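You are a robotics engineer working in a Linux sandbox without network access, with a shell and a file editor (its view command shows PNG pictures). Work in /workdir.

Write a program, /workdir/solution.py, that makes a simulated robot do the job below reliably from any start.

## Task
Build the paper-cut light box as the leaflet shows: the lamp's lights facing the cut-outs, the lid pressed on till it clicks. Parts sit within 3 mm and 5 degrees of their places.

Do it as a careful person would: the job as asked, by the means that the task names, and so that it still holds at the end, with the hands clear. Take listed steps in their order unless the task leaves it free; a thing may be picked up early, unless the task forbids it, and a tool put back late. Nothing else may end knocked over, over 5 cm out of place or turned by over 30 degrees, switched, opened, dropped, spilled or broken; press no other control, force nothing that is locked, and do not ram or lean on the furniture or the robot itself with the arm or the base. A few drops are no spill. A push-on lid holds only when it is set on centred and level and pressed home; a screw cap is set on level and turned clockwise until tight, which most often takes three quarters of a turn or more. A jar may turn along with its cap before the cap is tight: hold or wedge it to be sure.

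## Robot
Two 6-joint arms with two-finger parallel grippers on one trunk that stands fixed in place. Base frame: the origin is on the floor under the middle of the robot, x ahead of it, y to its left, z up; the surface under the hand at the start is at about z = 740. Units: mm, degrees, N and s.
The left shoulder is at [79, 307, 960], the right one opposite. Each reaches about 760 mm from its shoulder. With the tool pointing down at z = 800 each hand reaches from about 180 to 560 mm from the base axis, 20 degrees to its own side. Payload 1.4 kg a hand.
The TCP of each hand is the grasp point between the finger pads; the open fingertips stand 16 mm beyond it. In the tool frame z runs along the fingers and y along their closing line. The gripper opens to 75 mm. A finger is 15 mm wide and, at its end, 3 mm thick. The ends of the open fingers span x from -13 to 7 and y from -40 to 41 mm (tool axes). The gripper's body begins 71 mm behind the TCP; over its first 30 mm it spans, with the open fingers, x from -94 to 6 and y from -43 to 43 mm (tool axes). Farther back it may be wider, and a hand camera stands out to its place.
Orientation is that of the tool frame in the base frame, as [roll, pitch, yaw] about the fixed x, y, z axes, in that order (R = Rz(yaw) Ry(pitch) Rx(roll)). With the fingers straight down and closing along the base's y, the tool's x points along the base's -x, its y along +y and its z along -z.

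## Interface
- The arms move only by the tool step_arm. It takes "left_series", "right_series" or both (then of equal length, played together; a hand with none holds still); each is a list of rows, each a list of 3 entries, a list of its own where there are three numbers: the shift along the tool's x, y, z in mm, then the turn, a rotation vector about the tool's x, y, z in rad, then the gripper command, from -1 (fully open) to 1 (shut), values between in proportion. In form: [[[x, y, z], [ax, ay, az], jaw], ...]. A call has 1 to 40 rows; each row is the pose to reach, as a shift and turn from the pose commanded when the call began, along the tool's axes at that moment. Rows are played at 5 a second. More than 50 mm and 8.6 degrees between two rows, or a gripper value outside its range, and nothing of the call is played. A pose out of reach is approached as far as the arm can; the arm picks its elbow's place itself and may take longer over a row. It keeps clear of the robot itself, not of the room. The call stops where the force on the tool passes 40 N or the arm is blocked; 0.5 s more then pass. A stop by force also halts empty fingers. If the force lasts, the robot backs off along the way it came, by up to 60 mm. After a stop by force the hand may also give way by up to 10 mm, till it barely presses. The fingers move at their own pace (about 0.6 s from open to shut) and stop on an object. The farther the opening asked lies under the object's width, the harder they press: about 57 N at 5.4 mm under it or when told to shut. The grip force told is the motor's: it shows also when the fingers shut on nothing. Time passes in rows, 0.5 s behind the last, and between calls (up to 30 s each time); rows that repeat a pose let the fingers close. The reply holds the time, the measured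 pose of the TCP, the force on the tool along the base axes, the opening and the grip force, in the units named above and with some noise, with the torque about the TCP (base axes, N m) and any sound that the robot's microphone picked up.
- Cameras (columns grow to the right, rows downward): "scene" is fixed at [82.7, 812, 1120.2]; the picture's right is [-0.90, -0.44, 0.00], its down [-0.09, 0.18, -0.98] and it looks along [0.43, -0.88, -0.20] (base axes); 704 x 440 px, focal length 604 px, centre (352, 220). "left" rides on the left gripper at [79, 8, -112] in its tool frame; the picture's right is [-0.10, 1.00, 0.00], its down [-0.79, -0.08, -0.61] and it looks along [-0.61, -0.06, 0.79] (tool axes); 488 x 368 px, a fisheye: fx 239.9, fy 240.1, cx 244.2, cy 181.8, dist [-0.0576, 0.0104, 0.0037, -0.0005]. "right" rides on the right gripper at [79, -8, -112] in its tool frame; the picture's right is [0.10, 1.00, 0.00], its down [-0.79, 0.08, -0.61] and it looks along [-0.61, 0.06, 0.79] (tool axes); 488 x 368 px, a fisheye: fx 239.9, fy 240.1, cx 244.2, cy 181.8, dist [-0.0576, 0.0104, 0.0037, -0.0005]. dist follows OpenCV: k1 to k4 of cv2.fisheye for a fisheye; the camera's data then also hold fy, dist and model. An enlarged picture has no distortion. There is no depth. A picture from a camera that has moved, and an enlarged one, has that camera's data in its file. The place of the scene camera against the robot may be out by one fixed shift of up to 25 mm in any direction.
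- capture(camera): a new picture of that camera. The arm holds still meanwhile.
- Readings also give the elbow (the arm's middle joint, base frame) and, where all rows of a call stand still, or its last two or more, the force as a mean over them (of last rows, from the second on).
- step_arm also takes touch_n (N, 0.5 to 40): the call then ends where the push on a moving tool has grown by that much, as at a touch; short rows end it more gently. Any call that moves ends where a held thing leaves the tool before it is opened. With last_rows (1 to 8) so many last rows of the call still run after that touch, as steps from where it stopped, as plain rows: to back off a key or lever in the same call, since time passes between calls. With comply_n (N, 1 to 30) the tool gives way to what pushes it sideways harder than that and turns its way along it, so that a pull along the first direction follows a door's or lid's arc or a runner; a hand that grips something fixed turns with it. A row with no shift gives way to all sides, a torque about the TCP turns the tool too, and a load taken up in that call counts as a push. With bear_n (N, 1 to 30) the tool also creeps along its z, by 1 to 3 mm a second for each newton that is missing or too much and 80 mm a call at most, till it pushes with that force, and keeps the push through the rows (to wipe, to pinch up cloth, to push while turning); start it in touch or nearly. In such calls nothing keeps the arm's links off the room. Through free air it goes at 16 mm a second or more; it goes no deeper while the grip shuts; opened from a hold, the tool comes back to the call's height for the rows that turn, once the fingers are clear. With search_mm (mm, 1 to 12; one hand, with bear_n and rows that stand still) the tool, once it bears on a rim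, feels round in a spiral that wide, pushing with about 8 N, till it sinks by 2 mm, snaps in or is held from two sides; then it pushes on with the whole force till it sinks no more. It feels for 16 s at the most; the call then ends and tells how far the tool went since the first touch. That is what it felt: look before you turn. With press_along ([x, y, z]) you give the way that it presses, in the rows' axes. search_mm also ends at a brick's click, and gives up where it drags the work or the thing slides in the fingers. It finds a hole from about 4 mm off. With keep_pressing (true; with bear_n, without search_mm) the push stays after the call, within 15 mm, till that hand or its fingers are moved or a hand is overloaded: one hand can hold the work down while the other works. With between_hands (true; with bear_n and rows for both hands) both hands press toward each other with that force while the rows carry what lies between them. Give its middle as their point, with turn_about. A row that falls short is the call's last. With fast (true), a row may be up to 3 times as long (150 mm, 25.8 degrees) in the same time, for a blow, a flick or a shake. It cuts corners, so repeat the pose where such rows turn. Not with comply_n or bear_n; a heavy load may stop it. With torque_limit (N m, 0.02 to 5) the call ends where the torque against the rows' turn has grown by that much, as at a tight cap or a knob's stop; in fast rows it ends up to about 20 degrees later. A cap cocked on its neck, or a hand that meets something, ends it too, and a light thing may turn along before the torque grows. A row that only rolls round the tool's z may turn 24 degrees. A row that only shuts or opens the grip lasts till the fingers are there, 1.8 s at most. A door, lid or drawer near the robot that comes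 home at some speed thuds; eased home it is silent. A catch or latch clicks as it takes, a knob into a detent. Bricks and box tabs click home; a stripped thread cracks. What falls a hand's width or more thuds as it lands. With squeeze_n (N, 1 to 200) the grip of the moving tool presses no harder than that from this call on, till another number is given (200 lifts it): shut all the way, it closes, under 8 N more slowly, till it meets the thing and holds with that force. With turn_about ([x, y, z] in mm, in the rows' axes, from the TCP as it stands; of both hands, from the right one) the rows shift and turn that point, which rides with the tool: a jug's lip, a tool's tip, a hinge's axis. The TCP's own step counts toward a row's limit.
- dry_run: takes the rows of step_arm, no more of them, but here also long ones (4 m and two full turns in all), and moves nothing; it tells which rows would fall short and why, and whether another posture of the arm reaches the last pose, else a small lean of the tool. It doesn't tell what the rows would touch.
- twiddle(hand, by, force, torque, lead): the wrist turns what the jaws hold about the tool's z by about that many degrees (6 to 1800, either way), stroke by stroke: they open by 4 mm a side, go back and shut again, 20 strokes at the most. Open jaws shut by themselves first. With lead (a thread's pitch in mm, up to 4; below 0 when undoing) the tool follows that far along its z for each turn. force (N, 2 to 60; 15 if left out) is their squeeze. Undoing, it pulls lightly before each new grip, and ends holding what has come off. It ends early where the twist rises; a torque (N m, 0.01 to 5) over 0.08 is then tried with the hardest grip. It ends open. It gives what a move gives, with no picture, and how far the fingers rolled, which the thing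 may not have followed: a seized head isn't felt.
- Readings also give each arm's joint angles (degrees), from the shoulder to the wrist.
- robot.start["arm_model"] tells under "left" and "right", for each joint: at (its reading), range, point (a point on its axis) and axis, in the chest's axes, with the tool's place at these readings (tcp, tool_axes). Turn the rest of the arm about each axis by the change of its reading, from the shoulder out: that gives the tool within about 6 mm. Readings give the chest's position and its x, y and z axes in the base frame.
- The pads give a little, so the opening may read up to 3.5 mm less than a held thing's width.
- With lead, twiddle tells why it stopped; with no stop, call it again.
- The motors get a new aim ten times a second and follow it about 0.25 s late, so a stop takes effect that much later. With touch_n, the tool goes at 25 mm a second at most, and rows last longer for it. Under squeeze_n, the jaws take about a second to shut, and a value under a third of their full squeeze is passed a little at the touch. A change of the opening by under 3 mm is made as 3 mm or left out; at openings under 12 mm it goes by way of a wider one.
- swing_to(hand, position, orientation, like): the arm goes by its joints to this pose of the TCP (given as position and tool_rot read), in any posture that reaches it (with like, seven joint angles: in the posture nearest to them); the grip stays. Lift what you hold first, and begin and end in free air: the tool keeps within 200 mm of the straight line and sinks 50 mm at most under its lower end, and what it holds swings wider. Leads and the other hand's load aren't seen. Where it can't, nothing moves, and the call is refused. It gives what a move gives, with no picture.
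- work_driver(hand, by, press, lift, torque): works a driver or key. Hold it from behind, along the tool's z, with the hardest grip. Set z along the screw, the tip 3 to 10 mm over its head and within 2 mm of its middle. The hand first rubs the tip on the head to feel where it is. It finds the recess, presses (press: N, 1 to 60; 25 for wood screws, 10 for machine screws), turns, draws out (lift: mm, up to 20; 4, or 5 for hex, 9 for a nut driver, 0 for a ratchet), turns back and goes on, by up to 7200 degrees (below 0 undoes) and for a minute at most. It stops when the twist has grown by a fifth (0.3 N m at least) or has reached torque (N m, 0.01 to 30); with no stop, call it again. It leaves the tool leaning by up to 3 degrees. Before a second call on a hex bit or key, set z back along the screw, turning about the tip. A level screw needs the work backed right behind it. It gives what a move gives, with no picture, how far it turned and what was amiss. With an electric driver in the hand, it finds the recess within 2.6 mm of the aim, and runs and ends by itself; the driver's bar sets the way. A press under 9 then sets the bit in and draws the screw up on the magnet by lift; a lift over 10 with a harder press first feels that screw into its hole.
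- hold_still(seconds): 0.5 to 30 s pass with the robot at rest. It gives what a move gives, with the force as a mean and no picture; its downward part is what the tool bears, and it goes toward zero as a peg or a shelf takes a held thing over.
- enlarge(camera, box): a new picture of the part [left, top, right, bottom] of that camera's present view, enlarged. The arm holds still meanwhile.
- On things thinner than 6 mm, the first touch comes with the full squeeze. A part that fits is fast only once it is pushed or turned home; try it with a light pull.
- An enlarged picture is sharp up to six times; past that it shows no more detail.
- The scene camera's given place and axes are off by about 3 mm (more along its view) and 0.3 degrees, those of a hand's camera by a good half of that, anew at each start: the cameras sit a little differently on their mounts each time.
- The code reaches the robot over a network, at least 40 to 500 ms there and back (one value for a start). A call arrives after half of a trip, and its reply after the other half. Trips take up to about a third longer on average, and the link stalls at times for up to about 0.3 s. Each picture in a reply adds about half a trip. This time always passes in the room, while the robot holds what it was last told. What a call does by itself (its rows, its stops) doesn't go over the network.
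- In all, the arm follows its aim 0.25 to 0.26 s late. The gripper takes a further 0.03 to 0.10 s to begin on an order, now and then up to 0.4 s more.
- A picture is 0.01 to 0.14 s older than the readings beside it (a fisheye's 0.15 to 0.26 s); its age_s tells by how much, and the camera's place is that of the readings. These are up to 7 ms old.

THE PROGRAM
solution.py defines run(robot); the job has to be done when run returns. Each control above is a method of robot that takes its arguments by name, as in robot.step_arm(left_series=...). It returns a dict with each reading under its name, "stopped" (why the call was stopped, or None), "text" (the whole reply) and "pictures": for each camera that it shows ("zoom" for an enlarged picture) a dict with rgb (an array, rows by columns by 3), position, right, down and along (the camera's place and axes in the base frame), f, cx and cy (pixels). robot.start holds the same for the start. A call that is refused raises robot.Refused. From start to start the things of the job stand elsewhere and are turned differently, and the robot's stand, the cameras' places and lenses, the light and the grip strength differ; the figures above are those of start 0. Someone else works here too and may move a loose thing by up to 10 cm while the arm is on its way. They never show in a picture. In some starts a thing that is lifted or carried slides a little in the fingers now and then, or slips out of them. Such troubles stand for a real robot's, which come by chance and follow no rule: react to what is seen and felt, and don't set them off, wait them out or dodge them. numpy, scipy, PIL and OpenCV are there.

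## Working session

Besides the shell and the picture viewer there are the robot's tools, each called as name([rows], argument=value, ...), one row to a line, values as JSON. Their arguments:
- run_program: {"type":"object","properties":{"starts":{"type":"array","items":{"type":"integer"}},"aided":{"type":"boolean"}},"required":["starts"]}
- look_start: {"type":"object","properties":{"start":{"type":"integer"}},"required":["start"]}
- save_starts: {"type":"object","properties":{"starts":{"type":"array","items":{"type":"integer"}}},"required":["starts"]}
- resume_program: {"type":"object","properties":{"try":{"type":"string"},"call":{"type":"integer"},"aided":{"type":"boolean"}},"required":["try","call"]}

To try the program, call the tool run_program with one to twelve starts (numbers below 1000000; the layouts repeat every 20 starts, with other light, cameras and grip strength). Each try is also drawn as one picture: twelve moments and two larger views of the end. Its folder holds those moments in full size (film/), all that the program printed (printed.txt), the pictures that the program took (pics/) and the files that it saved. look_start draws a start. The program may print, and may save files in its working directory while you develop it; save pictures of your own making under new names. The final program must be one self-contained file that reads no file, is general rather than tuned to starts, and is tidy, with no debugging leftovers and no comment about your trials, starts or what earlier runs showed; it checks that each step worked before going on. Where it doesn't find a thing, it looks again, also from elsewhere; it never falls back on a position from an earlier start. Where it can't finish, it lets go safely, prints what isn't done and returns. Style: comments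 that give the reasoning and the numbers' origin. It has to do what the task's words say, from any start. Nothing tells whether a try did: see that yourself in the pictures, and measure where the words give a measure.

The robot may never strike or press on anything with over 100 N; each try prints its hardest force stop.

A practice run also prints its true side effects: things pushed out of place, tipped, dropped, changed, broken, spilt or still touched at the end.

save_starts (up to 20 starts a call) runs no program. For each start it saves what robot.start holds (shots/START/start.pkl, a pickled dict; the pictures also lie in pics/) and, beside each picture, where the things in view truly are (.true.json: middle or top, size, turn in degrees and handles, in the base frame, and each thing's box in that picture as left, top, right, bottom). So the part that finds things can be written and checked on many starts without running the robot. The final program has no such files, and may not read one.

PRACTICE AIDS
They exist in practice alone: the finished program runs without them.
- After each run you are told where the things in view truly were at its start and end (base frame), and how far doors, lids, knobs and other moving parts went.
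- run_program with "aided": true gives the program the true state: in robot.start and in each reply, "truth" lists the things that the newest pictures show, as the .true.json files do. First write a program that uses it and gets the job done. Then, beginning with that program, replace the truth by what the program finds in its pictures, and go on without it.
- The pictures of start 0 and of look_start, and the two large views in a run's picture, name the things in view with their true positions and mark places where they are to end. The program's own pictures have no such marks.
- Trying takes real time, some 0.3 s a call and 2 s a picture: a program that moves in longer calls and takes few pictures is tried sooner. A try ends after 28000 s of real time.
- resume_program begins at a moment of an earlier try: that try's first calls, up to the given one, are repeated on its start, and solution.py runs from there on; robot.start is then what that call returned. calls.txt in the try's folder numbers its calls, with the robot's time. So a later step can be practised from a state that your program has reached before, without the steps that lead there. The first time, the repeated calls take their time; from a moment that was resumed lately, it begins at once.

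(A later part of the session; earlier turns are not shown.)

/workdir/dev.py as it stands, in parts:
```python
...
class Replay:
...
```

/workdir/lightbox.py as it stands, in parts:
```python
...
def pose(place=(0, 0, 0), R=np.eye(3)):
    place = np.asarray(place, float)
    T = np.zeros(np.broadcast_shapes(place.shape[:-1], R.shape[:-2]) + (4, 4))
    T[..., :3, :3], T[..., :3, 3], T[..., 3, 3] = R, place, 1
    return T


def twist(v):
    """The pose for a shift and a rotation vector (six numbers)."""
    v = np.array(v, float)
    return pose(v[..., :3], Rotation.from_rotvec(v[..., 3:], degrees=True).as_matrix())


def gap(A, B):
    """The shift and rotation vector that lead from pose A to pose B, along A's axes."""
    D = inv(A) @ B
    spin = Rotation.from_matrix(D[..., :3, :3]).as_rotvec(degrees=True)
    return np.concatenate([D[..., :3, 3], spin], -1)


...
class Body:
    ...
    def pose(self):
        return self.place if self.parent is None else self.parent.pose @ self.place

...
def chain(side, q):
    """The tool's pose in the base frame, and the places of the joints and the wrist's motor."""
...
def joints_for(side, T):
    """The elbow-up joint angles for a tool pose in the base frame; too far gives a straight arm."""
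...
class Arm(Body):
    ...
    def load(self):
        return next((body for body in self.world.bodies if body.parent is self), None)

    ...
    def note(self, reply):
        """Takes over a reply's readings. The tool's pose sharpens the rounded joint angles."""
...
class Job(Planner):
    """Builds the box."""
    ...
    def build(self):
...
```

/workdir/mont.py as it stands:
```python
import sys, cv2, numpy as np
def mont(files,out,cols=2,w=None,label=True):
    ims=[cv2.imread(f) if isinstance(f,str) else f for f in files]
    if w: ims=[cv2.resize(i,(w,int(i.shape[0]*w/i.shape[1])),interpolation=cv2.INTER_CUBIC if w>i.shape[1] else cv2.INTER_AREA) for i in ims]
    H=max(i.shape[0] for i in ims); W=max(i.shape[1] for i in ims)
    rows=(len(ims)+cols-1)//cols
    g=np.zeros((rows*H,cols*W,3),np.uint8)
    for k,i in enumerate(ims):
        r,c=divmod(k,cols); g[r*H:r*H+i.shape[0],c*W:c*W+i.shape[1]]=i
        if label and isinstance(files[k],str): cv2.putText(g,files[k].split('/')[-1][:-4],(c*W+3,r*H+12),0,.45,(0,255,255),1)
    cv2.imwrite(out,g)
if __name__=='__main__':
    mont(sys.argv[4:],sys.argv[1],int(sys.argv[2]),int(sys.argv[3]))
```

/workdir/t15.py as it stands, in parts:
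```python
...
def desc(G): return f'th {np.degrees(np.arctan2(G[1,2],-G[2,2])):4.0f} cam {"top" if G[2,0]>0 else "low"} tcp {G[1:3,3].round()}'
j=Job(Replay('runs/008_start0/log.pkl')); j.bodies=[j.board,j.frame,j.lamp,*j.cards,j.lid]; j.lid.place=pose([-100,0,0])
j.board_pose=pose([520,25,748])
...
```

```bash
cd /workdir && python3 mont.py pics/m1.png 1 1952 runs/013_start3/fits/005.jpg runs/013_start12/fits/007.jpg runs/013_start15/fits/018.jpg; cat > t16.py <<'E'
from dev import *
rp=Replay(sys.argv[1]+'/log.pkl'); j=Job(rp); lo,hi=int(sys.argv[2]),int(sys.argv[3])
for a in j.arms:
    def mk(a):
        f=a.follow
        def g(path,*x,**k):
            q0=a.q.copy(); tr=a.trail.copy(); r=f(path,*x,**k)
            if lo<=rp.i<=hi: print(rp.i,a.name[0],len(path),'want',(path[-1]-q0),'err',a.q-path[-1],'aim-q',a.aim-a.q,'way',a.way.astype(int), 'q',a.q.round())
            if rp.i==hi: print(a.trail.T)
            if rp.i>hi: sys.exit()
            return r
        a.follow=g
    mk(a)
try: j.build()
except Exception as e: print(repr(e))
E
python3 t16.py runs/013_start3 26 75
```

```text
26 r 7 want [ 0.   -3.07  1.7  -1.02 -0.02  2.64] err [ 0.03  1.08 -0.52 -0.13  0.22 -0.78] aim-q [ 0.25 -2.03  0.98 -1.49  0.68  0.94] way [ 1 -1  1 -1  1  1] q [  0.  60.  60.  62.  18. -90.]
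27 r 2 want [ 0.   -0.96 -0.97  1.93 -0.    0.  ] err [ 0.05  1.08 -0.28 -0.68  0.12  0.34] aim-q [ 0.2  -2.03 -0.54 -0.23  0.56  0.6 ] way [ 1 -1 -1  1  1  1] q [  0.  60.  59.  63.  18. -90.]
28 r 38 want [ 24.89  -5.59  -9.01 -37.37  11.63  55.67] err [ 0.07 -0.85  0.04 -0.37  0.32 -0.79] aim-q [ 0.27  1.52  0.41 -1.25  0.58  0.95] way [ 1  1  1 -1  1  1] q [ 25.  54.  50.  25.  30. -35.]
29 l 24 want [-25.59  -3.49  -0.54 -26.3  -32.47 -16.97] err [0.3  0.18 0.11 0.1  0.7  0.44] aim-q [-0.54 -1.17 -1.12 -0.78 -1.09 -0.77] way [-1 -1 -1 -1 -1 -1] q [10. 12. 87. 43. 84. 28.]
34 r 4 want [ 0.22  0.56  1.98 -3.02  0.67  2.02] err [-0.09 -0.12  0.38 -0.86 -0.15  0.38] aim-q [ 0.36  1.62  0.03 -0.4   0.73  0.55] way [ 1  1  1 -1  1  1] q [ 25.  54.  53.  21.  31. -33.]
35 r 1 want [0.   0.   0.17 0.   0.   0.2 ] err [ 0.13 -0.01 -0.08 -0.12  0.22 -0.11] aim-q [ 0.22  1.63  0.16 -0.28  0.52  0.71] way [ 1  1  1 -1  1  1] q [ 26.  54.  53.  21.  31. -33.]
36 r 1 want [0.  0.  0.2 0.  0.  0. ] err [ 0.03  0.02 -0.08  0.02  0.04  0.  ] aim-q [ 0.2   1.61  0.22 -0.3   0.48  0.71] way [ 1  1  1 -1  1  1] q [ 26.  54.  53.  21.  31. -33.]
41 r 1 want [ 0.   -0.4   0.22  0.    0.   -0.47] err [-0.02  0.21  0.55 -0.73  0.02  0.96] aim-q [ 0.22 -0.33 -0.35  0.42  0.46 -1.03] way [ 1 -1  1 -1  1 -1] q [ 26.  54.  54.  20.  31. -32.]
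42 r 1 want [ 0.   -0.4   0.    0.    0.   -0.54] err [ 0.    0.47 -0.1   0.01 -0.06 -0.24] aim-q [ 0.21 -0.8  -0.25  0.41  0.52 -0.75] way [ 1 -1  1 -1  1 -1] q [ 26.  54.  53.  20.  31. -33.]
43 r 1 want [ 0.   -0.55  0.22  0.    0.    0.  ] err [ 0.04  0.49 -0.18  0.01  0.07 -0.  ] aim-q [ 0.18 -1.2  -0.06  0.41  0.46 -0.75] way [ 1 -1  1 -1  1 -1] q [ 26.  54.  54.  20.  31. -33.]
44 r 1 want [ 0.   -0.6   0.34  0.    0.   -0.24] err [-0.01  0.55 -0.28 -0.01  0.01  0.05] aim-q [ 0.18 -1.64  0.19  0.42  0.45 -0.84] way [ 1 -1  1 -1  1 -1] q [ 26.  54.  54.  20.  31. -33.]
49 r 2 want [ 0.35 -1.16  1.08  0.    1.07  0.  ] err [ 0.06  0.19 -0.79 -0.01  0.17 -0.5 ] aim-q [ 0.28 -1.71  0.92  0.43  0.55 -0.34] way [ 1 -1  1 -1  1 -1] q [ 26.  53.  54.  20.  32. -34.]
50 r 1 want [ 0.   -0.26  0.86  0.    0.    0.47] err [ 0.01  0.24 -0.43  0.03  0.04  0.  ] aim-q [ 0.27 -1.92  1.2   0.4   0.5   0.67] way [ 1 -1  1 -1  1  1] q [ 26.  53.  54.  21.  32. -33.]
51 r 1 want [ 0.   -0.24  0.41  0.    0.    0.  ] err [ 0.02 -0.14  0.47 -0.02  0.03  0.02] aim-q [ 0.26 -1.73  0.65  0.43  0.48  0.65] way [ 1 -1  1 -1  1  1] q [ 26.  53.  55.  20.  32. -33.]
52 r 1 want [ 0.   -0.07  0.   -0.41  0.    0.  ] err [ 0.   -0.04  0.22  0.35  0.01  0.11] aim-q [ 0.26 -1.72  0.43 -0.85  0.47  0.54] way [ 1 -1  1 -1  1  1] q [ 26.  53.  55.  20.  32. -33.]
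57 r 1 want [ 0.    0.    0.   -0.46  0.   -0.56] err [ 0.01 -0.01 -0.02  0.42 -0.   -0.16] aim-q [ 0.24 -1.71  0.45 -1.23  0.47 -0.67] way [ 1 -1  1 -1  1 -1] q [ 26.  53.  55.  20.  32. -34.]
58 r 1 want [ 0.    0.    0.   -0.32  0.    0.  ] err [ 0.03 -0.03  0.    0.35  0.09 -0.2 ] aim-q [ 0.22 -1.68  0.45 -1.5   0.37 -0.48] way [ 1 -1  1 -1  1 -1] q [ 26.  53.  55.  20.  33. -34.]
59 r 1 want [ 0.    0.    0.   -0.21  0.    0.  ] err [-0.03 -0.08  0.14 -0.47 -0.02  0.08] aim-q [ 0.24 -1.6   0.31 -0.96  0.4  -0.56] way [ 1 -1  1 -1  1 -1] q [ 26.  52.  56.  20.  32. -34.]
60 r 1 want [ 0.   -0.16  0.35  0.    0.    0.  ] err [ 0.01  0.12 -0.1  -0.59 -0.03 -0.13] aim-q [ 0.23 -1.84  0.83 -0.37  0.42 -0.44] way [ 1 -1  1 -1  1 -1] q [ 26.  52.  56.  19.  32. -34.]
65 r 1 want [ 0.   -0.23  0.31  0.    0.11  0.88] err [ 0.05 -0.17  0.21 -0.03  0.31 -0.02] aim-q [ 0.19 -1.66  0.61 -0.34  0.26  0.72] way [ 1 -1  1 -1  1  1] q [ 26.  52.  56.  19.  33. -33.]
66 r 1 want [0.   0.   0.   0.   0.   0.04] err [ 0.01 -0.02  0.    0.01  0.02  0.02] aim-q [ 0.18 -1.63  0.61 -0.35  0.25  0.7 ] way [ 1 -1  1 -1  1  1] q [ 26.  52.  56.  19.  33. -33.]
67 r 1 want [ 0.    0.    0.   -0.02  0.    0.  ] err [ 0.01 -0.21  0.7  -0.67  0.02  0.54] aim-q [ 0.16 -1.42 -0.09 -0.38  0.22  0.16] way [ 1 -1  1 -1  1  1] q [ 26.  52.  57.  18.  33. -32.]
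68 r 1 want [ 0.   -0.06  0.    0.    0.   -0.51] err [-0.03  0.02 -0.    0.01 -0.04 -0.32] aim-q [ 0.19 -1.71 -0.09 -0.39  0.26 -0.36] way [ 1 -1  1 -1  1 -1] q [ 26.  52.  57.  18.  33. -33.]
73 r 6 want [-0.12  2.73 -0.13 -1.25 -0.68  0.35] err [ 0.18 -0.9  -0.49 -0.77 -1.99  0.05] aim-q [ 0.13  2.32 -0.44  0.3   0.16  0.7 ] way [ 1  1 -1 -1 -1  1] q [ 26.  54.  56.  16.  30. -33.]
74 r 2 want [ 0.    0.91  0.    1.87  2.46 -0.72] err [-0.01 -0.81 -0.31 -1.48 -2.16  0.25] aim-q [ 0.13  2.24 -0.13  1.27  2.46 -0.64] way [ 1  1 -1  1  1 -1] q [ 26.  54.  56.  17.  31. -33.]
```

View /workdir/pics/m1.png

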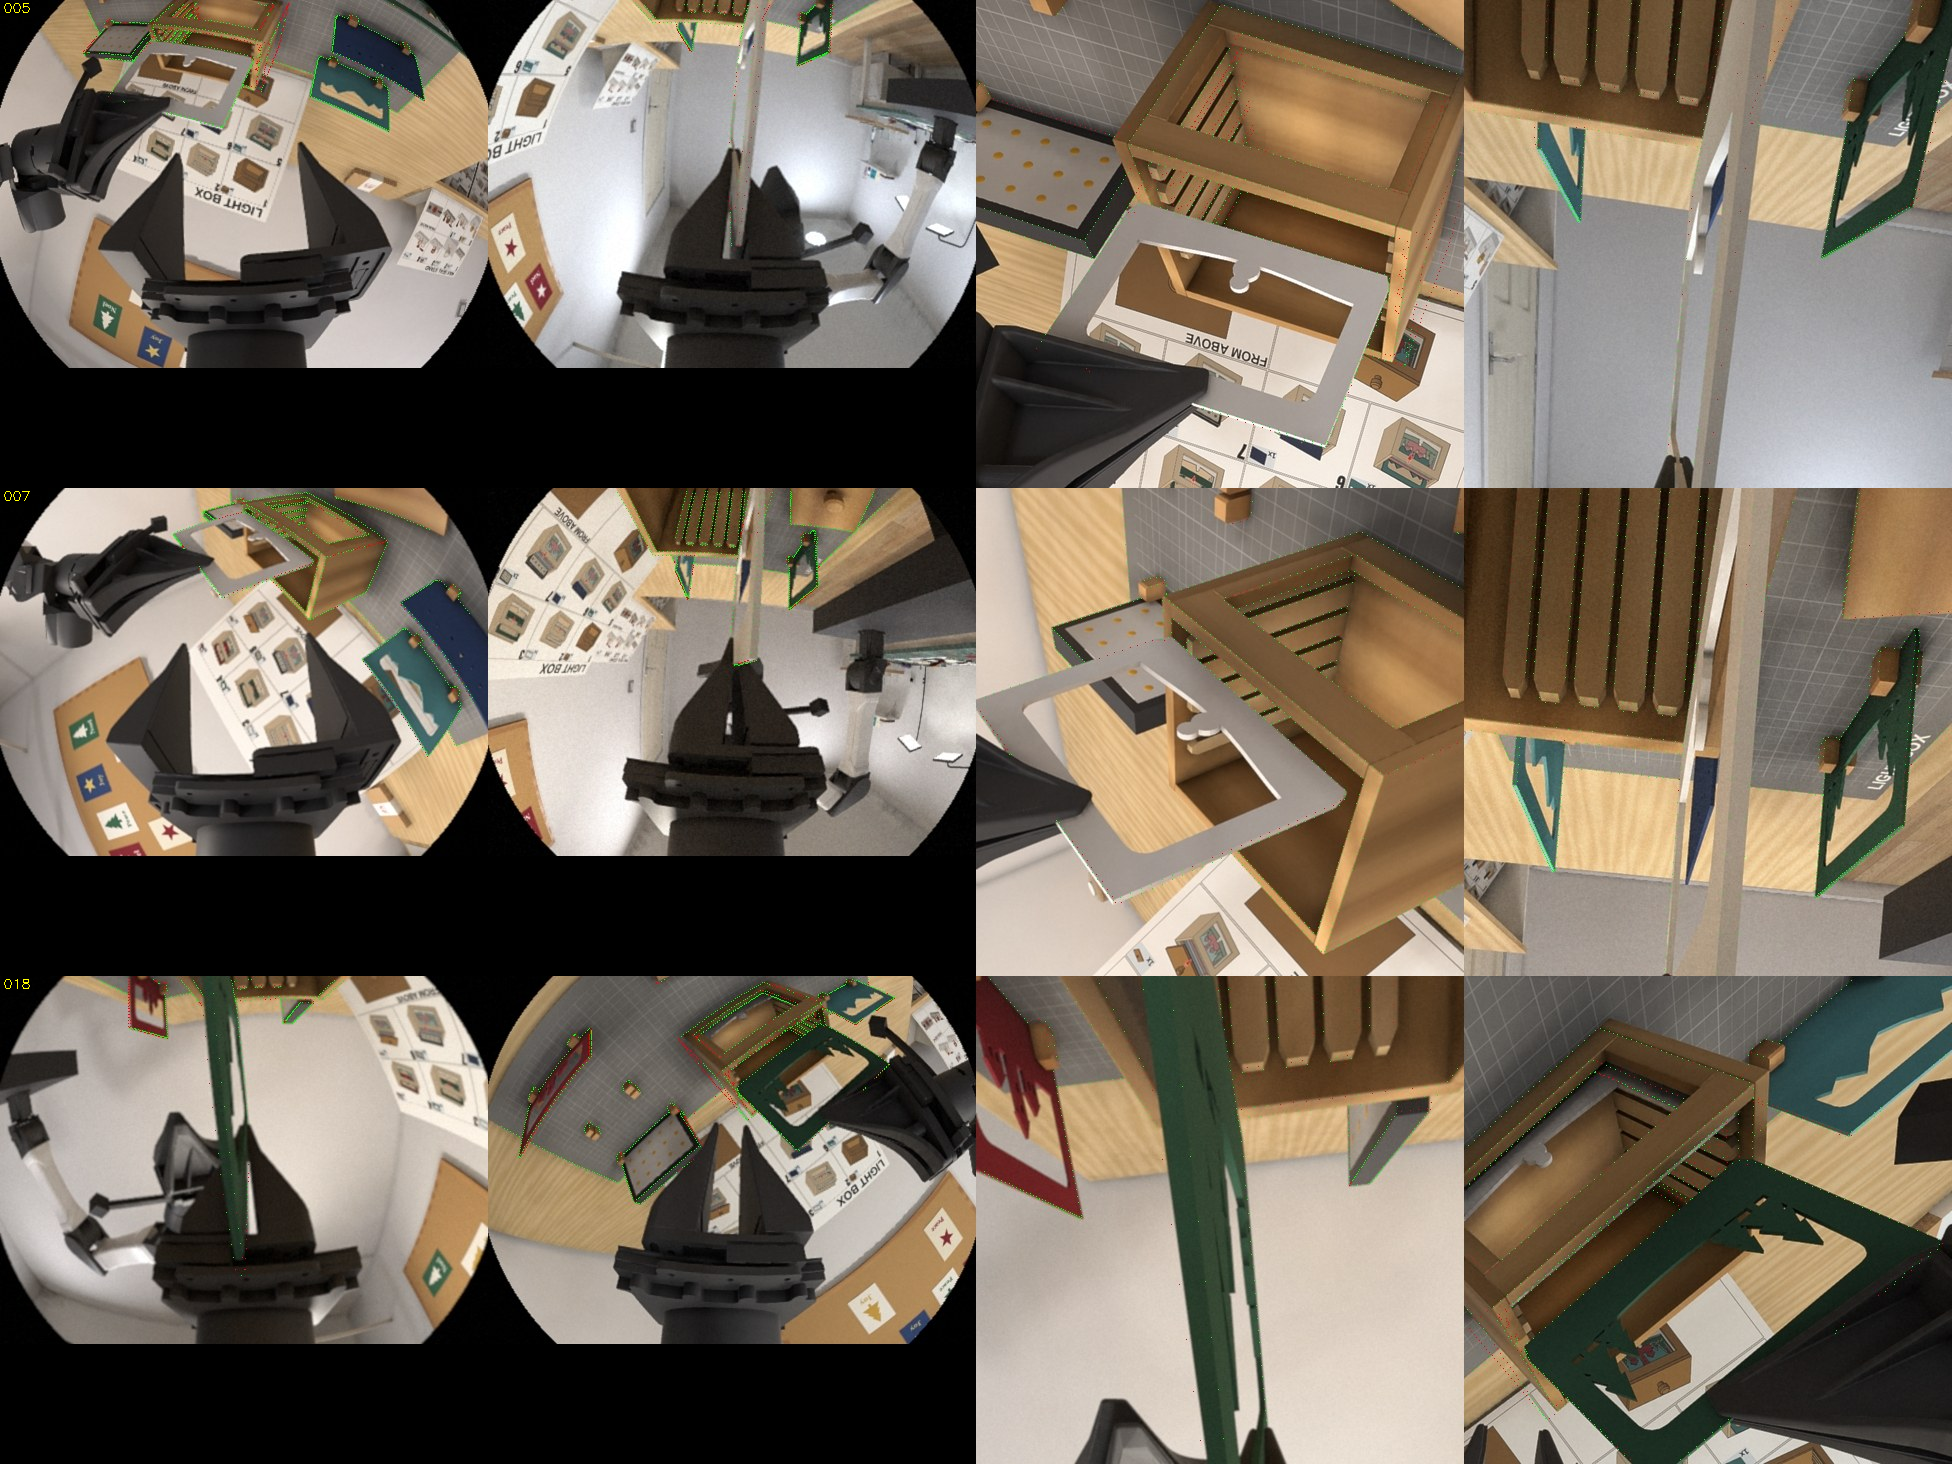

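```bash
cd /workdir && cat > t17.py <<'E'
from dev import *
log=pickle.load(open(sys.argv[1]+'/log.pkl','rb')); lo,hi=int(sys.argv[2]),int(sys.argv[3]); name=sys.argv[4]
j=Job(Replay(sys.argv[1]+'/log.pkl')); a=[x for x in j.arms if x.name==name][0]
cmd=chain(a.side,a.q)[0]
for i,(n,k,o) in enumerate(log):
    if i==0: continue
    if n=='step_arm':
        s=k.get(name+'_series')
        if s: cmd=cmd@twist(np.r_[s[-1][0],np.degrees(s[-1][1])])
        a.note(o)
        if lo<=i<=hi: print(i,o['time_s'],'rows',len(s) if s else 0,'aim',joints_for(a.side,cmd),'q',a.q,'d',joints_for(a.side,cmd)-a.q)
    elif n=='capture' and k['camera']==name and lo<=i<=hi:
        p=o['pictures'][name]; C=pose(p['position'],Rotation.from_matrix(np.c_[p['right'],p['down'],p['along']]).as_matrix())
        print(i,o.get('time_s'),'picture q',joints_for(a.side,C@inv(a.mount)), gap(chain(a.side,a.q)[0],C@inv(a.mount)))
T=chain(a.side,np.array([26,53,55,20,32,-33.])+np.r_[np.zeros((1,6)),np.eye(6)*.01])[0]; J=gap(T[0],T[1:]).T/.01
print(J@[0,-.2,.7,-.7,0,.54])
E
python3 t17.py runs/013_start3 28 74 right
```

```text
28 83.0 rows 39 aim [ 25.59  55.31  50.6   24.04  30.86 -34.16] q [ 25.32  53.79  50.19  25.29  30.28 -35.11] d [ 0.27  1.52  0.41 -1.25  0.58  0.95]
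29 88.9 rows 0 aim [ 25.59  55.31  50.6   24.04  30.86 -34.16] q [ 25.35  53.87  50.26  25.17  30.29 -35.09] d [ 0.24  1.44  0.34 -1.13  0.56  0.93]
31 None picture q [ 25.38  54.06  49.93  25.44  30.41 -35.24] [ 0.46 -0.39  0.37  0.03  0.12 -0.04]
34 93.4 rows 5 aim [ 25.84  55.93  52.65  20.9   31.55 -32.14] q [ 25.48  54.31  52.61  21.3   30.82 -32.69] d [ 0.36  1.62  0.03 -0.4   0.73  0.55]
35 94.5 rows 2 aim [ 25.84  55.93  52.86  20.9   31.55 -31.89] q [ 25.62  54.29  52.7   21.18  31.03 -32.6 ] d [ 0.22  1.63  0.16 -0.28  0.52  0.71]
36 95.6 rows 2 aim [ 25.84  55.93  53.04  20.9   31.55 -31.89] q [ 25.64  54.32  52.82  21.21  31.07 -32.6 ] d [ 0.2   1.61  0.22 -0.3   0.48  0.71]
38 None picture q [ 25.68  54.4   53.13  21.02  31.17 -32.27] [ 2.5   0.53  0.88 -0.01  0.15  0.5 ]
41 98.4 rows 2 aim [ 25.84  53.8   53.24  20.9   31.55 -33.14] q [ 25.62  54.12  53.59  20.48  31.09 -32.11] d [ 0.22 -0.33 -0.35  0.42  0.46 -1.03]
42 99.5 rows 2 aim [ 25.84  53.4   53.24  20.9   31.55 -33.64] q [ 25.63  54.19  53.49  20.49  31.02 -32.89] d [ 0.21 -0.8  -0.25  0.41  0.52 -0.75]
43 100.6 rows 2 aim [ 25.84  52.94  53.46  20.9   31.55 -33.64] q [ 25.66  54.14  53.52  20.5   31.09 -32.89] d [ 0.18 -1.2  -0.06  0.41  0.46 -0.75]
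44 101.7 rows 2 aim [ 25.84  52.45  53.77  20.9   31.55 -33.93] q [ 25.66  54.09  53.58  20.48  31.1  -33.09] d [ 0.18 -1.64  0.19  0.42  0.45 -0.84]
46 None picture q [ 25.66  54.24  53.31  20.67  31.14 -33.21] [ 0.21 -0.42  0.2   0.01  0.05 -0.07]
49 104.6 rows 3 aim [ 26.36  51.4   54.78  20.9   32.88 -33.93] q [ 26.07  53.11  53.87  20.47  32.33 -33.59] d [ 0.28 -1.71  0.92  0.43  0.55 -0.34]
50 105.7 rows 2 aim [ 26.36  51.18  55.51  20.9   32.88 -32.44] q [ 26.08  53.1   54.3   20.5   32.38 -33.11] d [ 0.27 -1.92  1.2   0.4   0.5   0.67]
51 106.8 rows 2 aim [ 26.36  50.98  55.83  20.9   32.88 -32.44] q [ 26.1   52.71  55.19  20.48  32.4  -33.09] d [ 0.26 -1.73  0.65  0.43  0.48  0.65]
52 107.9 rows 2 aim [ 26.36  50.89  55.83  19.57  32.88 -32.44] q [ 26.1   52.6   55.4   20.42  32.41 -32.98] d [ 0.26 -1.72  0.43 -0.85  0.47  0.54]
54 None picture q [ 26.16  52.77  55.07  20.61  32.56 -33.02] [-0.08 -0.4   0.56  0.06  0.09 -0.04]
57 110.5 rows 2 aim [ 26.36  50.89  55.83  19.14  32.88 -34.37] q [ 26.11  52.59  55.38  20.38  32.41 -33.7 ] d [ 0.24 -1.71  0.45 -1.23  0.47 -0.67]
58 111.7 rows 2 aim [ 26.36  50.89  55.83  18.9   32.88 -34.37] q [ 26.14  52.57  55.39  20.4   32.51 -33.89] d [ 0.22 -1.68  0.45 -1.5   0.37 -0.48]
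59 112.8 rows 2 aim [ 26.36  50.89  55.83  18.76  32.88 -34.37] q [ 26.11  52.48  55.52  19.72  32.48 -33.81] d [ 0.24 -1.6   0.31 -0.96  0.4  -0.56]
60 113.8 rows 2 aim [ 26.36  50.6   56.61  18.76  32.88 -34.37] q [ 26.12  52.44  55.78  19.13  32.46 -33.93] d [ 0.23 -1.84  0.83 -0.37  0.42 -0.44]
62 None picture q [ 26.13  52.62  55.49  19.39  32.56 -34.1 ] [ 0.61 -0.41  0.29  0.02  0.13 -0.04]
65 116.7 rows 2 aim [ 26.36  50.38  56.91  18.76  33.14 -32.36] q [ 26.17  52.04  56.31  19.1   32.87 -33.07] d [ 0.19 -1.66  0.61 -0.34  0.26  0.72]
66 117.8 rows 2 aim [ 26.36  50.38  56.91  18.76  33.14 -32.32] q [ 26.18  52.02  56.31  19.11  32.89 -33.02] d [ 0.18 -1.63  0.61 -0.35  0.25  0.7 ]
67 118.9 rows 2 aim [ 26.36  50.38  56.91  18.04  33.14 -32.32] q [ 26.19  51.8   57.    18.41  32.91 -32.48] d [ 0.16 -1.42 -0.09 -0.38  0.22  0.16]
68 120.2 rows 2 aim [ 26.36  50.05  56.91  18.04  33.14 -33.67] q [ 26.16  51.76  57.    18.43  32.88 -33.31] d [ 0.19 -1.71 -0.09 -0.39  0.26 -0.36]
70 None picture q [ 26.19  51.94  56.65  18.67  32.97 -33.4 ] [ 0.07 -0.46  0.36  0.03  0.08 -0.04]
73 124.0 rows 7 aim [ 26.36  55.92  55.95  16.69  30.37 -32.22] q [ 26.23  53.6   56.39  16.4   30.21 -32.92] d [ 0.13  2.32 -0.44  0.3   0.16  0.7 ]
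74 125.3 rows 3 aim [ 26.36  55.93  55.95  18.06  32.96 -34.02] q [ 26.22  53.69  56.08  16.79  30.51 -33.38] d [ 0.13  2.24 -0.13  1.27  2.46 -0.64]
[ 1.01  0.61  0.24  0.06 -0.09  0.37]
```

```bash
cd /workdir && ls && wc -l src/*.py && cat src/a_geometry.py
```

```text
__pycache__
build.sh
dev.py
edit.py
kin.py
kin0.py
lib0.py
lightbox.py
mont.py
pics
poses6.pkl
runs
shots
solution.py
src
src_old1
start0
survey.py
t1.py
t10.py
t11.py
t12.py
t13.py
t14.py
t15.py
t16.py
t17.py
t2.py
t3.py
t4.py
t5.py
t6.py
t7.py
t8.py
t9.py
vis0.py
vis1.py
  268 src/a_geometry.py
  272 src/b_vision.py
  208 src/c_arm.py
  217 src/d_world.py
  149 src/e_scene.py
  159 src/f_plan.py
  212 src/g_job.py
 1485 total
"""Builds the paper-cut light box: five cut-outs, the lamp panel, then the lid.

The slots catch a cut-out within 2.5 mm, while the arms are read up to some degrees wrong and
stick in their joints. So nothing is placed by the readings alone: the hand cameras fit the
edges of the kit's parts, one hand carries and the other watches, and each move is corrected
by what is seen. Units are mm and degrees. Unless said otherwise, poses are 4x4 matrices in
the board's frame: origin in the middle of the mat, x away from the robot, y left, z up.
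"""
import itertools

import cv2
import numpy as np
from numpy.linalg import inv, norm
from scipy.optimize import least_squares
from scipy.sparse.csgraph import dijkstra
from scipy.spatial.transform import Rotation


class Trouble(Exception):
    """A step did not work and could not be mended where it failed."""


# ---------------------------------------------------------------------------------- geometry

def turn(axis, degrees):
    """Rotation matrices about axis 0, 1 or 2."""
    angle = np.radians(degrees)
    i, j = (axis + 1) % 3, (axis + 2) % 3
    R = np.zeros(np.shape(angle) + (3, 3))
    R[..., axis, axis] = 1
    R[..., i, i] = R[..., j, j] = np.cos(angle)
    R[..., j, i], R[..., i, j] = np.sin(angle), -np.sin(angle)
    return R


def pose(place=(0, 0, 0), R=np.eye(3)):
    place = np.asarray(place, float)
    T = np.zeros(np.broadcast_shapes(place.shape[:-1], R.shape[:-2]) + (4, 4))
    T[..., :3, :3], T[..., :3, 3], T[..., 3, 3] = R, place, 1
    return T


def twist(v):
    """The pose for a shift and a rotation vector (six numbers)."""
    v = np.array(v, float)
    return pose(v[..., :3], Rotation.from_rotvec(v[..., 3:], degrees=True).as_matrix())


def gap(A, B):
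    """The shift and rotation vector that lead from pose A to pose B, along A's axes."""
    D = inv(A) @ B
    spin = Rotation.from_matrix(D[..., :3, :3]).as_rotvec(degrees=True)
    return np.concatenate([D[..., :3, 3], spin], -1)


def spun(T, vectors):
    return vectors @ np.swapaxes(T[..., :3, :3], -1, -2)


def moved(T, points):
    return spun(T, np.asarray(points, float)) + T[..., None, :3, 3]


def raised(T, height):
    return pose(np.multiply.outer(height, [0, 0, 1])) @ T


def backed(T, distance):
    """A tool pose drawn back along the fingers."""
    return T @ pose([0, 0, -distance])


def swivelled(T, R):
    """Poses turned where they stand."""
    return pose(T[..., :3, 3], R @ T[..., :3, :3])


def unit(v):
    return v / np.maximum(norm(v, axis=-1, keepdims=True), 1e-9)


def grid(*axes):
    return np.stack(np.meshgrid(*axes, indexing='ij'), -1).reshape(-1, len(axes)).astype(float)


def span(reach, step):
    count = int(round(reach / step))
    return np.arange(-count, count + 1) * step


# ------------------------------------------------------------------------------ the kit's shapes
# All sizes are the kit's own, measured from enlarged pictures of its parts. Each part has its
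# origin in the middle of its underside and its long side along y.

def outline(corners):
    return list(zip(corners, corners[1:] + corners[:1]))


def level_outline(x, y, z):
    return outline([(-x, -y, z), (x, -y, z), (x, y, z), (-x, y, z)])


def uprights(xs, ys, low, high):
    return [((x, y, low), (x, y, high)) for x in xs for y in ys]


class Shape:
    """Edge points to match in pictures, blocks that hide them, and a hull to keep clear of."""

    def __init__(self, edges, blocks, step=4):
        points, ways = [], []
        for a, b in np.array(edges, float):
            count = max(1, round(norm(b - a) / step))
            points += [a + (b - a) * (k + .5) / count for k in range(count)]
            ways += [unit(b - a)] * count
        self.points, self.ways = np.array(points), np.array(ways)
        self.blocks = np.array(blocks, float)
        self.hull = np.array([self.blocks[:, 0].min(0), self.blocks[:, 1].max(0)])
        self.corners = grid(*self.hull.T)


MAT = (150, 350)                       # half sizes
HOLDERS = [(20, -225), (-90, 225), (-90, -225), (100, 225), (5, 225)]
LAMP_HOLDER = (115, -225)
HOLDER_HEIGHT = 18
FRAME_MARK = (60, 0)                   # the frame's place on the mat; it stands loose there
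RIM, RIB_TOP, FLOOR = 116, 108, 8      # heights in the frame
SLOTS = -35 + 13 * np.arange(5)        # x of the cut-outs' slots, from the window backward
LAMP_BAY = 33.3
LID_LIP, LID_PLATE, KNOB_MIDDLE, KNOB_TOP = 7, 13, 29.5, 38


def board_shape():
    edges = level_outline(*MAT, 0)
    blocks = [[(-MAT[0], -MAT[1], -8), (*MAT, 0)]]
    feet = [(x, y + dy, 1.4) for x, y in HOLDERS for dy in (-45, 45)]
    feet += [(LAMP_HOLDER[0], LAMP_HOLDER[1] + dy, 8.3) for dy in (-63, 63)]
    for (x, y, half_gap), side in itertools.product(feet, (-1, 1)):
        near, far = x + side * half_gap, x + side * (half_gap + 10)
        edges += uprights([far], (y - 6, y + 6), 0, HOLDER_HEIGHT - 2)
        edges += [((far, y - 6, 0), (far, y + 6, 0))]
        edges += [((near, y + dy, 0), (far, y + dy, 0)) for dy in (-6, 6)]
        blocks.append([(min(near, far), y - 6, 0), (max(near, far), y + 6, HOLDER_HEIGHT)])
    return Shape(edges, blocks, step=6)


def frame_shape():
    edges = level_outline(48, 78, RIM) + level_outline(42, 70, RIM) + level_outline(48, 78, 0)
    edges += uprights((-48, 48), (-78, 78), 0, RIM)
    for x in (-48, -42):               # the window, outside and inside
        edges += outline([(x, -59.7, 18), (x, 59.7, 18), (x, 59.7, 95), (x, -59.7, 95)])
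    blocks = [[(42, -78, 0), (48, 78, RIM)], [(-48, -78, 0), (48, 78, FLOOR)],
              [(-48, -78, 0), (-42, 78, 18)], [(-48, -78, 95), (-42, 78, RIM)]]
    ribs = list(zip(np.r_[-42, SLOTS + 1.4], np.r_[SLOTS - 1.4, 25]))
    for side in (-1, 1):
        for x0, x1, y0, y1, top in [(-48, 48, 70, 78, RIM), (-48, -42, 59.7, 78, RIM)] + [
                (a, b, 65, 72, RIB_TOP - 4) for a, b in ribs]:
            low, high = sorted((side * y0, side * y1))
            blocks.append([(x0, low, 0), (x1, high, top)])
        edges += uprights(np.ravel(ribs)[1:], [side * 65], FLOOR, RIB_TOP - 4)
        for a, b in ribs[1:5]:         # the ribs' tops, chamfered by 2 mm
            edges += outline([(x, side * y, RIB_TOP) for x, y in
                              ((a + 2, 65), (b - 2, 65), (b - 2, 70), (a + 2, 70))])
    return Shape(edges, blocks)


def panel_shape(thickness, width, height):
    """A cut-out or the lamp: a plate whose lower corners are cut off by 3 x 7 mm."""
    x, y = thickness / 2, width / 2
    rim = [(3 - y, 0), (y - 3, 0), (y, 7), (y, height), (-y, height), (-y, 7)]
    edges = [edge for face in (-x, x) for edge in outline([(face, *corner) for corner in rim])]
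    edges += [((-x, end, height), (x, end, height)) for end in (-y, y)]
    return Shape(edges, [[(-x, 3 - y, 0), (x, y - 3, height)], [(-x, -y, 7), (x, y, height)]])


def lid_shape():
    edges = level_outline(48, 78, LID_PLATE) + level_outline(48, 78, LID_LIP)
    edges += uprights((-48, 48), (-78, 78), LID_LIP, LID_PLATE)
    return Shape(edges, [[(-48, -78, LID_LIP), (48, 78, LID_PLATE)],
                         [(-39, -67, 0), (39, 67, LID_LIP)],
                         [(-12, -12, LID_PLATE), (12, 12, KNOB_TOP)]])


class Body:
    """A thing with a pose. A held or fitted part rides on its parent: a hand or the frame."""

    def __init__(self, name, shape, place):
        self.name, self.shape, self.place, self.parent = name, shape, place, None

    @property
    def pose(self):
        return self.place if self.parent is None else self.parent.pose @ self.place

    def attach(self, parent):
        now = self.pose
        self.place, self.parent = now if parent is None else inv(parent.pose) @ now, parent


# -------------------------------------------------------------------------------- the arm's build
# Link lengths and joint ranges are those of robot.start["arm_model"]. The third of the seven
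# joint readings is a constant, so q has six entries. side is +1 for left and -1 for right.

LOWEST = np.array([-148., -88, 24, -88, 2, -118])   # the elbow, straight at 14, stays bent
HIGHEST = np.array([173., 118, 175, 88, 178, 118])
UPPER_ARM, FOREARM, WRIST, HAND = 264, np.array([245, 0, 60.]), 74, np.array([44, 0, 166.3])
TOOL_AXES = np.array([[0, 0, 1], [0, 1, 0], [-1, 0, 0.]])
DOWN = np.diag([-1., 1, -1])           # the tool's axes with the fingers straight down


def chain(side, q):
    """The tool's pose in the base frame, and the places of the joints and the wrist's motor."""
    q = np.moveaxis(np.asarray(q, float), -1, 0)
    R = turn(2, -side * q[0])
    joints = [np.array([60, 300 * side, 960]) + R @ [20, 0, 0]]
    for angle, link in ((q[1], [0, 0, UPPER_ARM]), (q[2] - 90, FOREARM), (q[3], [WRIST, 0, 0])):
        R = R @ turn(1, angle)
        joints.append(joints[-1] + R @ link)
    joints.append(joints[3] + R @ [0, 0, 45])
    R = R @ turn(2, side * (q[4] - 90)) @ turn(0, -side * q[5]) @ TOOL_AXES
    return pose(joints[3] + R @ HAND, R), np.stack(joints, -2)


def joints_for(side, T):
    """The elbow-up joint angles for a tool pose in the base frame; too far gives a straight arm."""
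    R = T[..., :3, :3]
    x, y, z = np.moveaxis(T[..., :3, 3] - R @ HAND - [60, 300 * side, 960], -1, 0)
    heading = np.degrees(np.arctan2(y, x))
    R = turn(2, -heading) @ R @ TOOL_AXES.T
    swing = np.degrees(np.arcsin(np.clip(R[..., 1, 0], -1, 1)))
    pitch = np.arctan2(-R[..., 2, 0], R[..., 0, 0])
    R = turn(2, -swing) @ turn(1, -np.degrees(pitch)) @ R
    roll = np.degrees(np.arctan2(R[..., 2, 1], R[..., 1, 1]))
    out, up = np.hypot(x, y) - 20 - WRIST * np.cos(pitch), z + WRIST * np.sin(pitch)
    a, b = UPPER_ARM, norm(FOREARM)
    bend = np.arccos(np.clip((out ** 2 + up ** 2 - a * a - b * b) / (2 * a * b), -1, 1))
    shoulder = np.arctan2(out, up) - np.arctan2(b * np.sin(bend), a + b * np.cos(bend))
    elbow = bend + np.arctan2(FOREARM[2], FOREARM[0])
    shoulder, elbow, pitch = np.degrees([shoulder, elbow, pitch])
    return np.stack([-side * heading, shoulder, elbow, pitch - shoulder - elbow + 90,
                     90 + side * swing, -side * roll], -1)


def leeway(q):
    """Degrees left to the nearest joint limit. Near full stretch the elbow's buy little reach."""
    return (np.minimum(q - LOWEST, HIGHEST - q) * [1, 1, .5, 1, 1, 1]).min(-1)


def gripper_balls(side, opening):
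    """Balls (x, y, z, radius) in the tool's frame that fill the gripper and its camera."""
    # A finger is a triangle with its straight edge at x = 6.5: x, z, radius, half thickness.
    finger = [(.5, 10, 6.5, 2), (-1, 1, 7.5, 2), (-11, 0, 6.5, 2), (-2, -11, 8.5, 4),
              (-21, -11, 8, 4), (-4, -26, 10.5, 7), (-33, -22, 9, 6), (-47, -34, 10, 8),
              (-22, -36, 12, 9), (-6, -48, 12.5, 11), (-65, -45, 11, 10), (-85, -54, 11, 11),
              (-36, -54, 14, 12)]
    balls = [(x, way * (opening / 2 + half), z, radius)
             for x, z, radius, half in finger for way in (-1, 1)]
    wide = max(36, opening / 2 + 10)
    balls += [(x, y, -84, 20) for x in (-78, -44, -10) for y in (-wide, 0, wide)]
    balls += [(-44, 0, z, 34) for z in (-115, -142)]
    balls += [(x, 5 * side, -124, 10) for x in (5, 25, 45, 65)] + [(88, 8 * side, -124, 21)]
    return np.array(balls, float)


def link_balls(joints):
    """Twelve balls that fill the upper arm, the forearm, the wrist and its motor."""
    along = np.array([.4, .6, .8, 1, 1.2, 1.4, 1.6, 1.8, 2, 2.5, 3, 4])
    blend = np.maximum(1 - abs(along[:, None] - np.arange(5)), 0)
    return blend @ joints, np.repeat([48, 42, 38], [6, 3, 3])
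```

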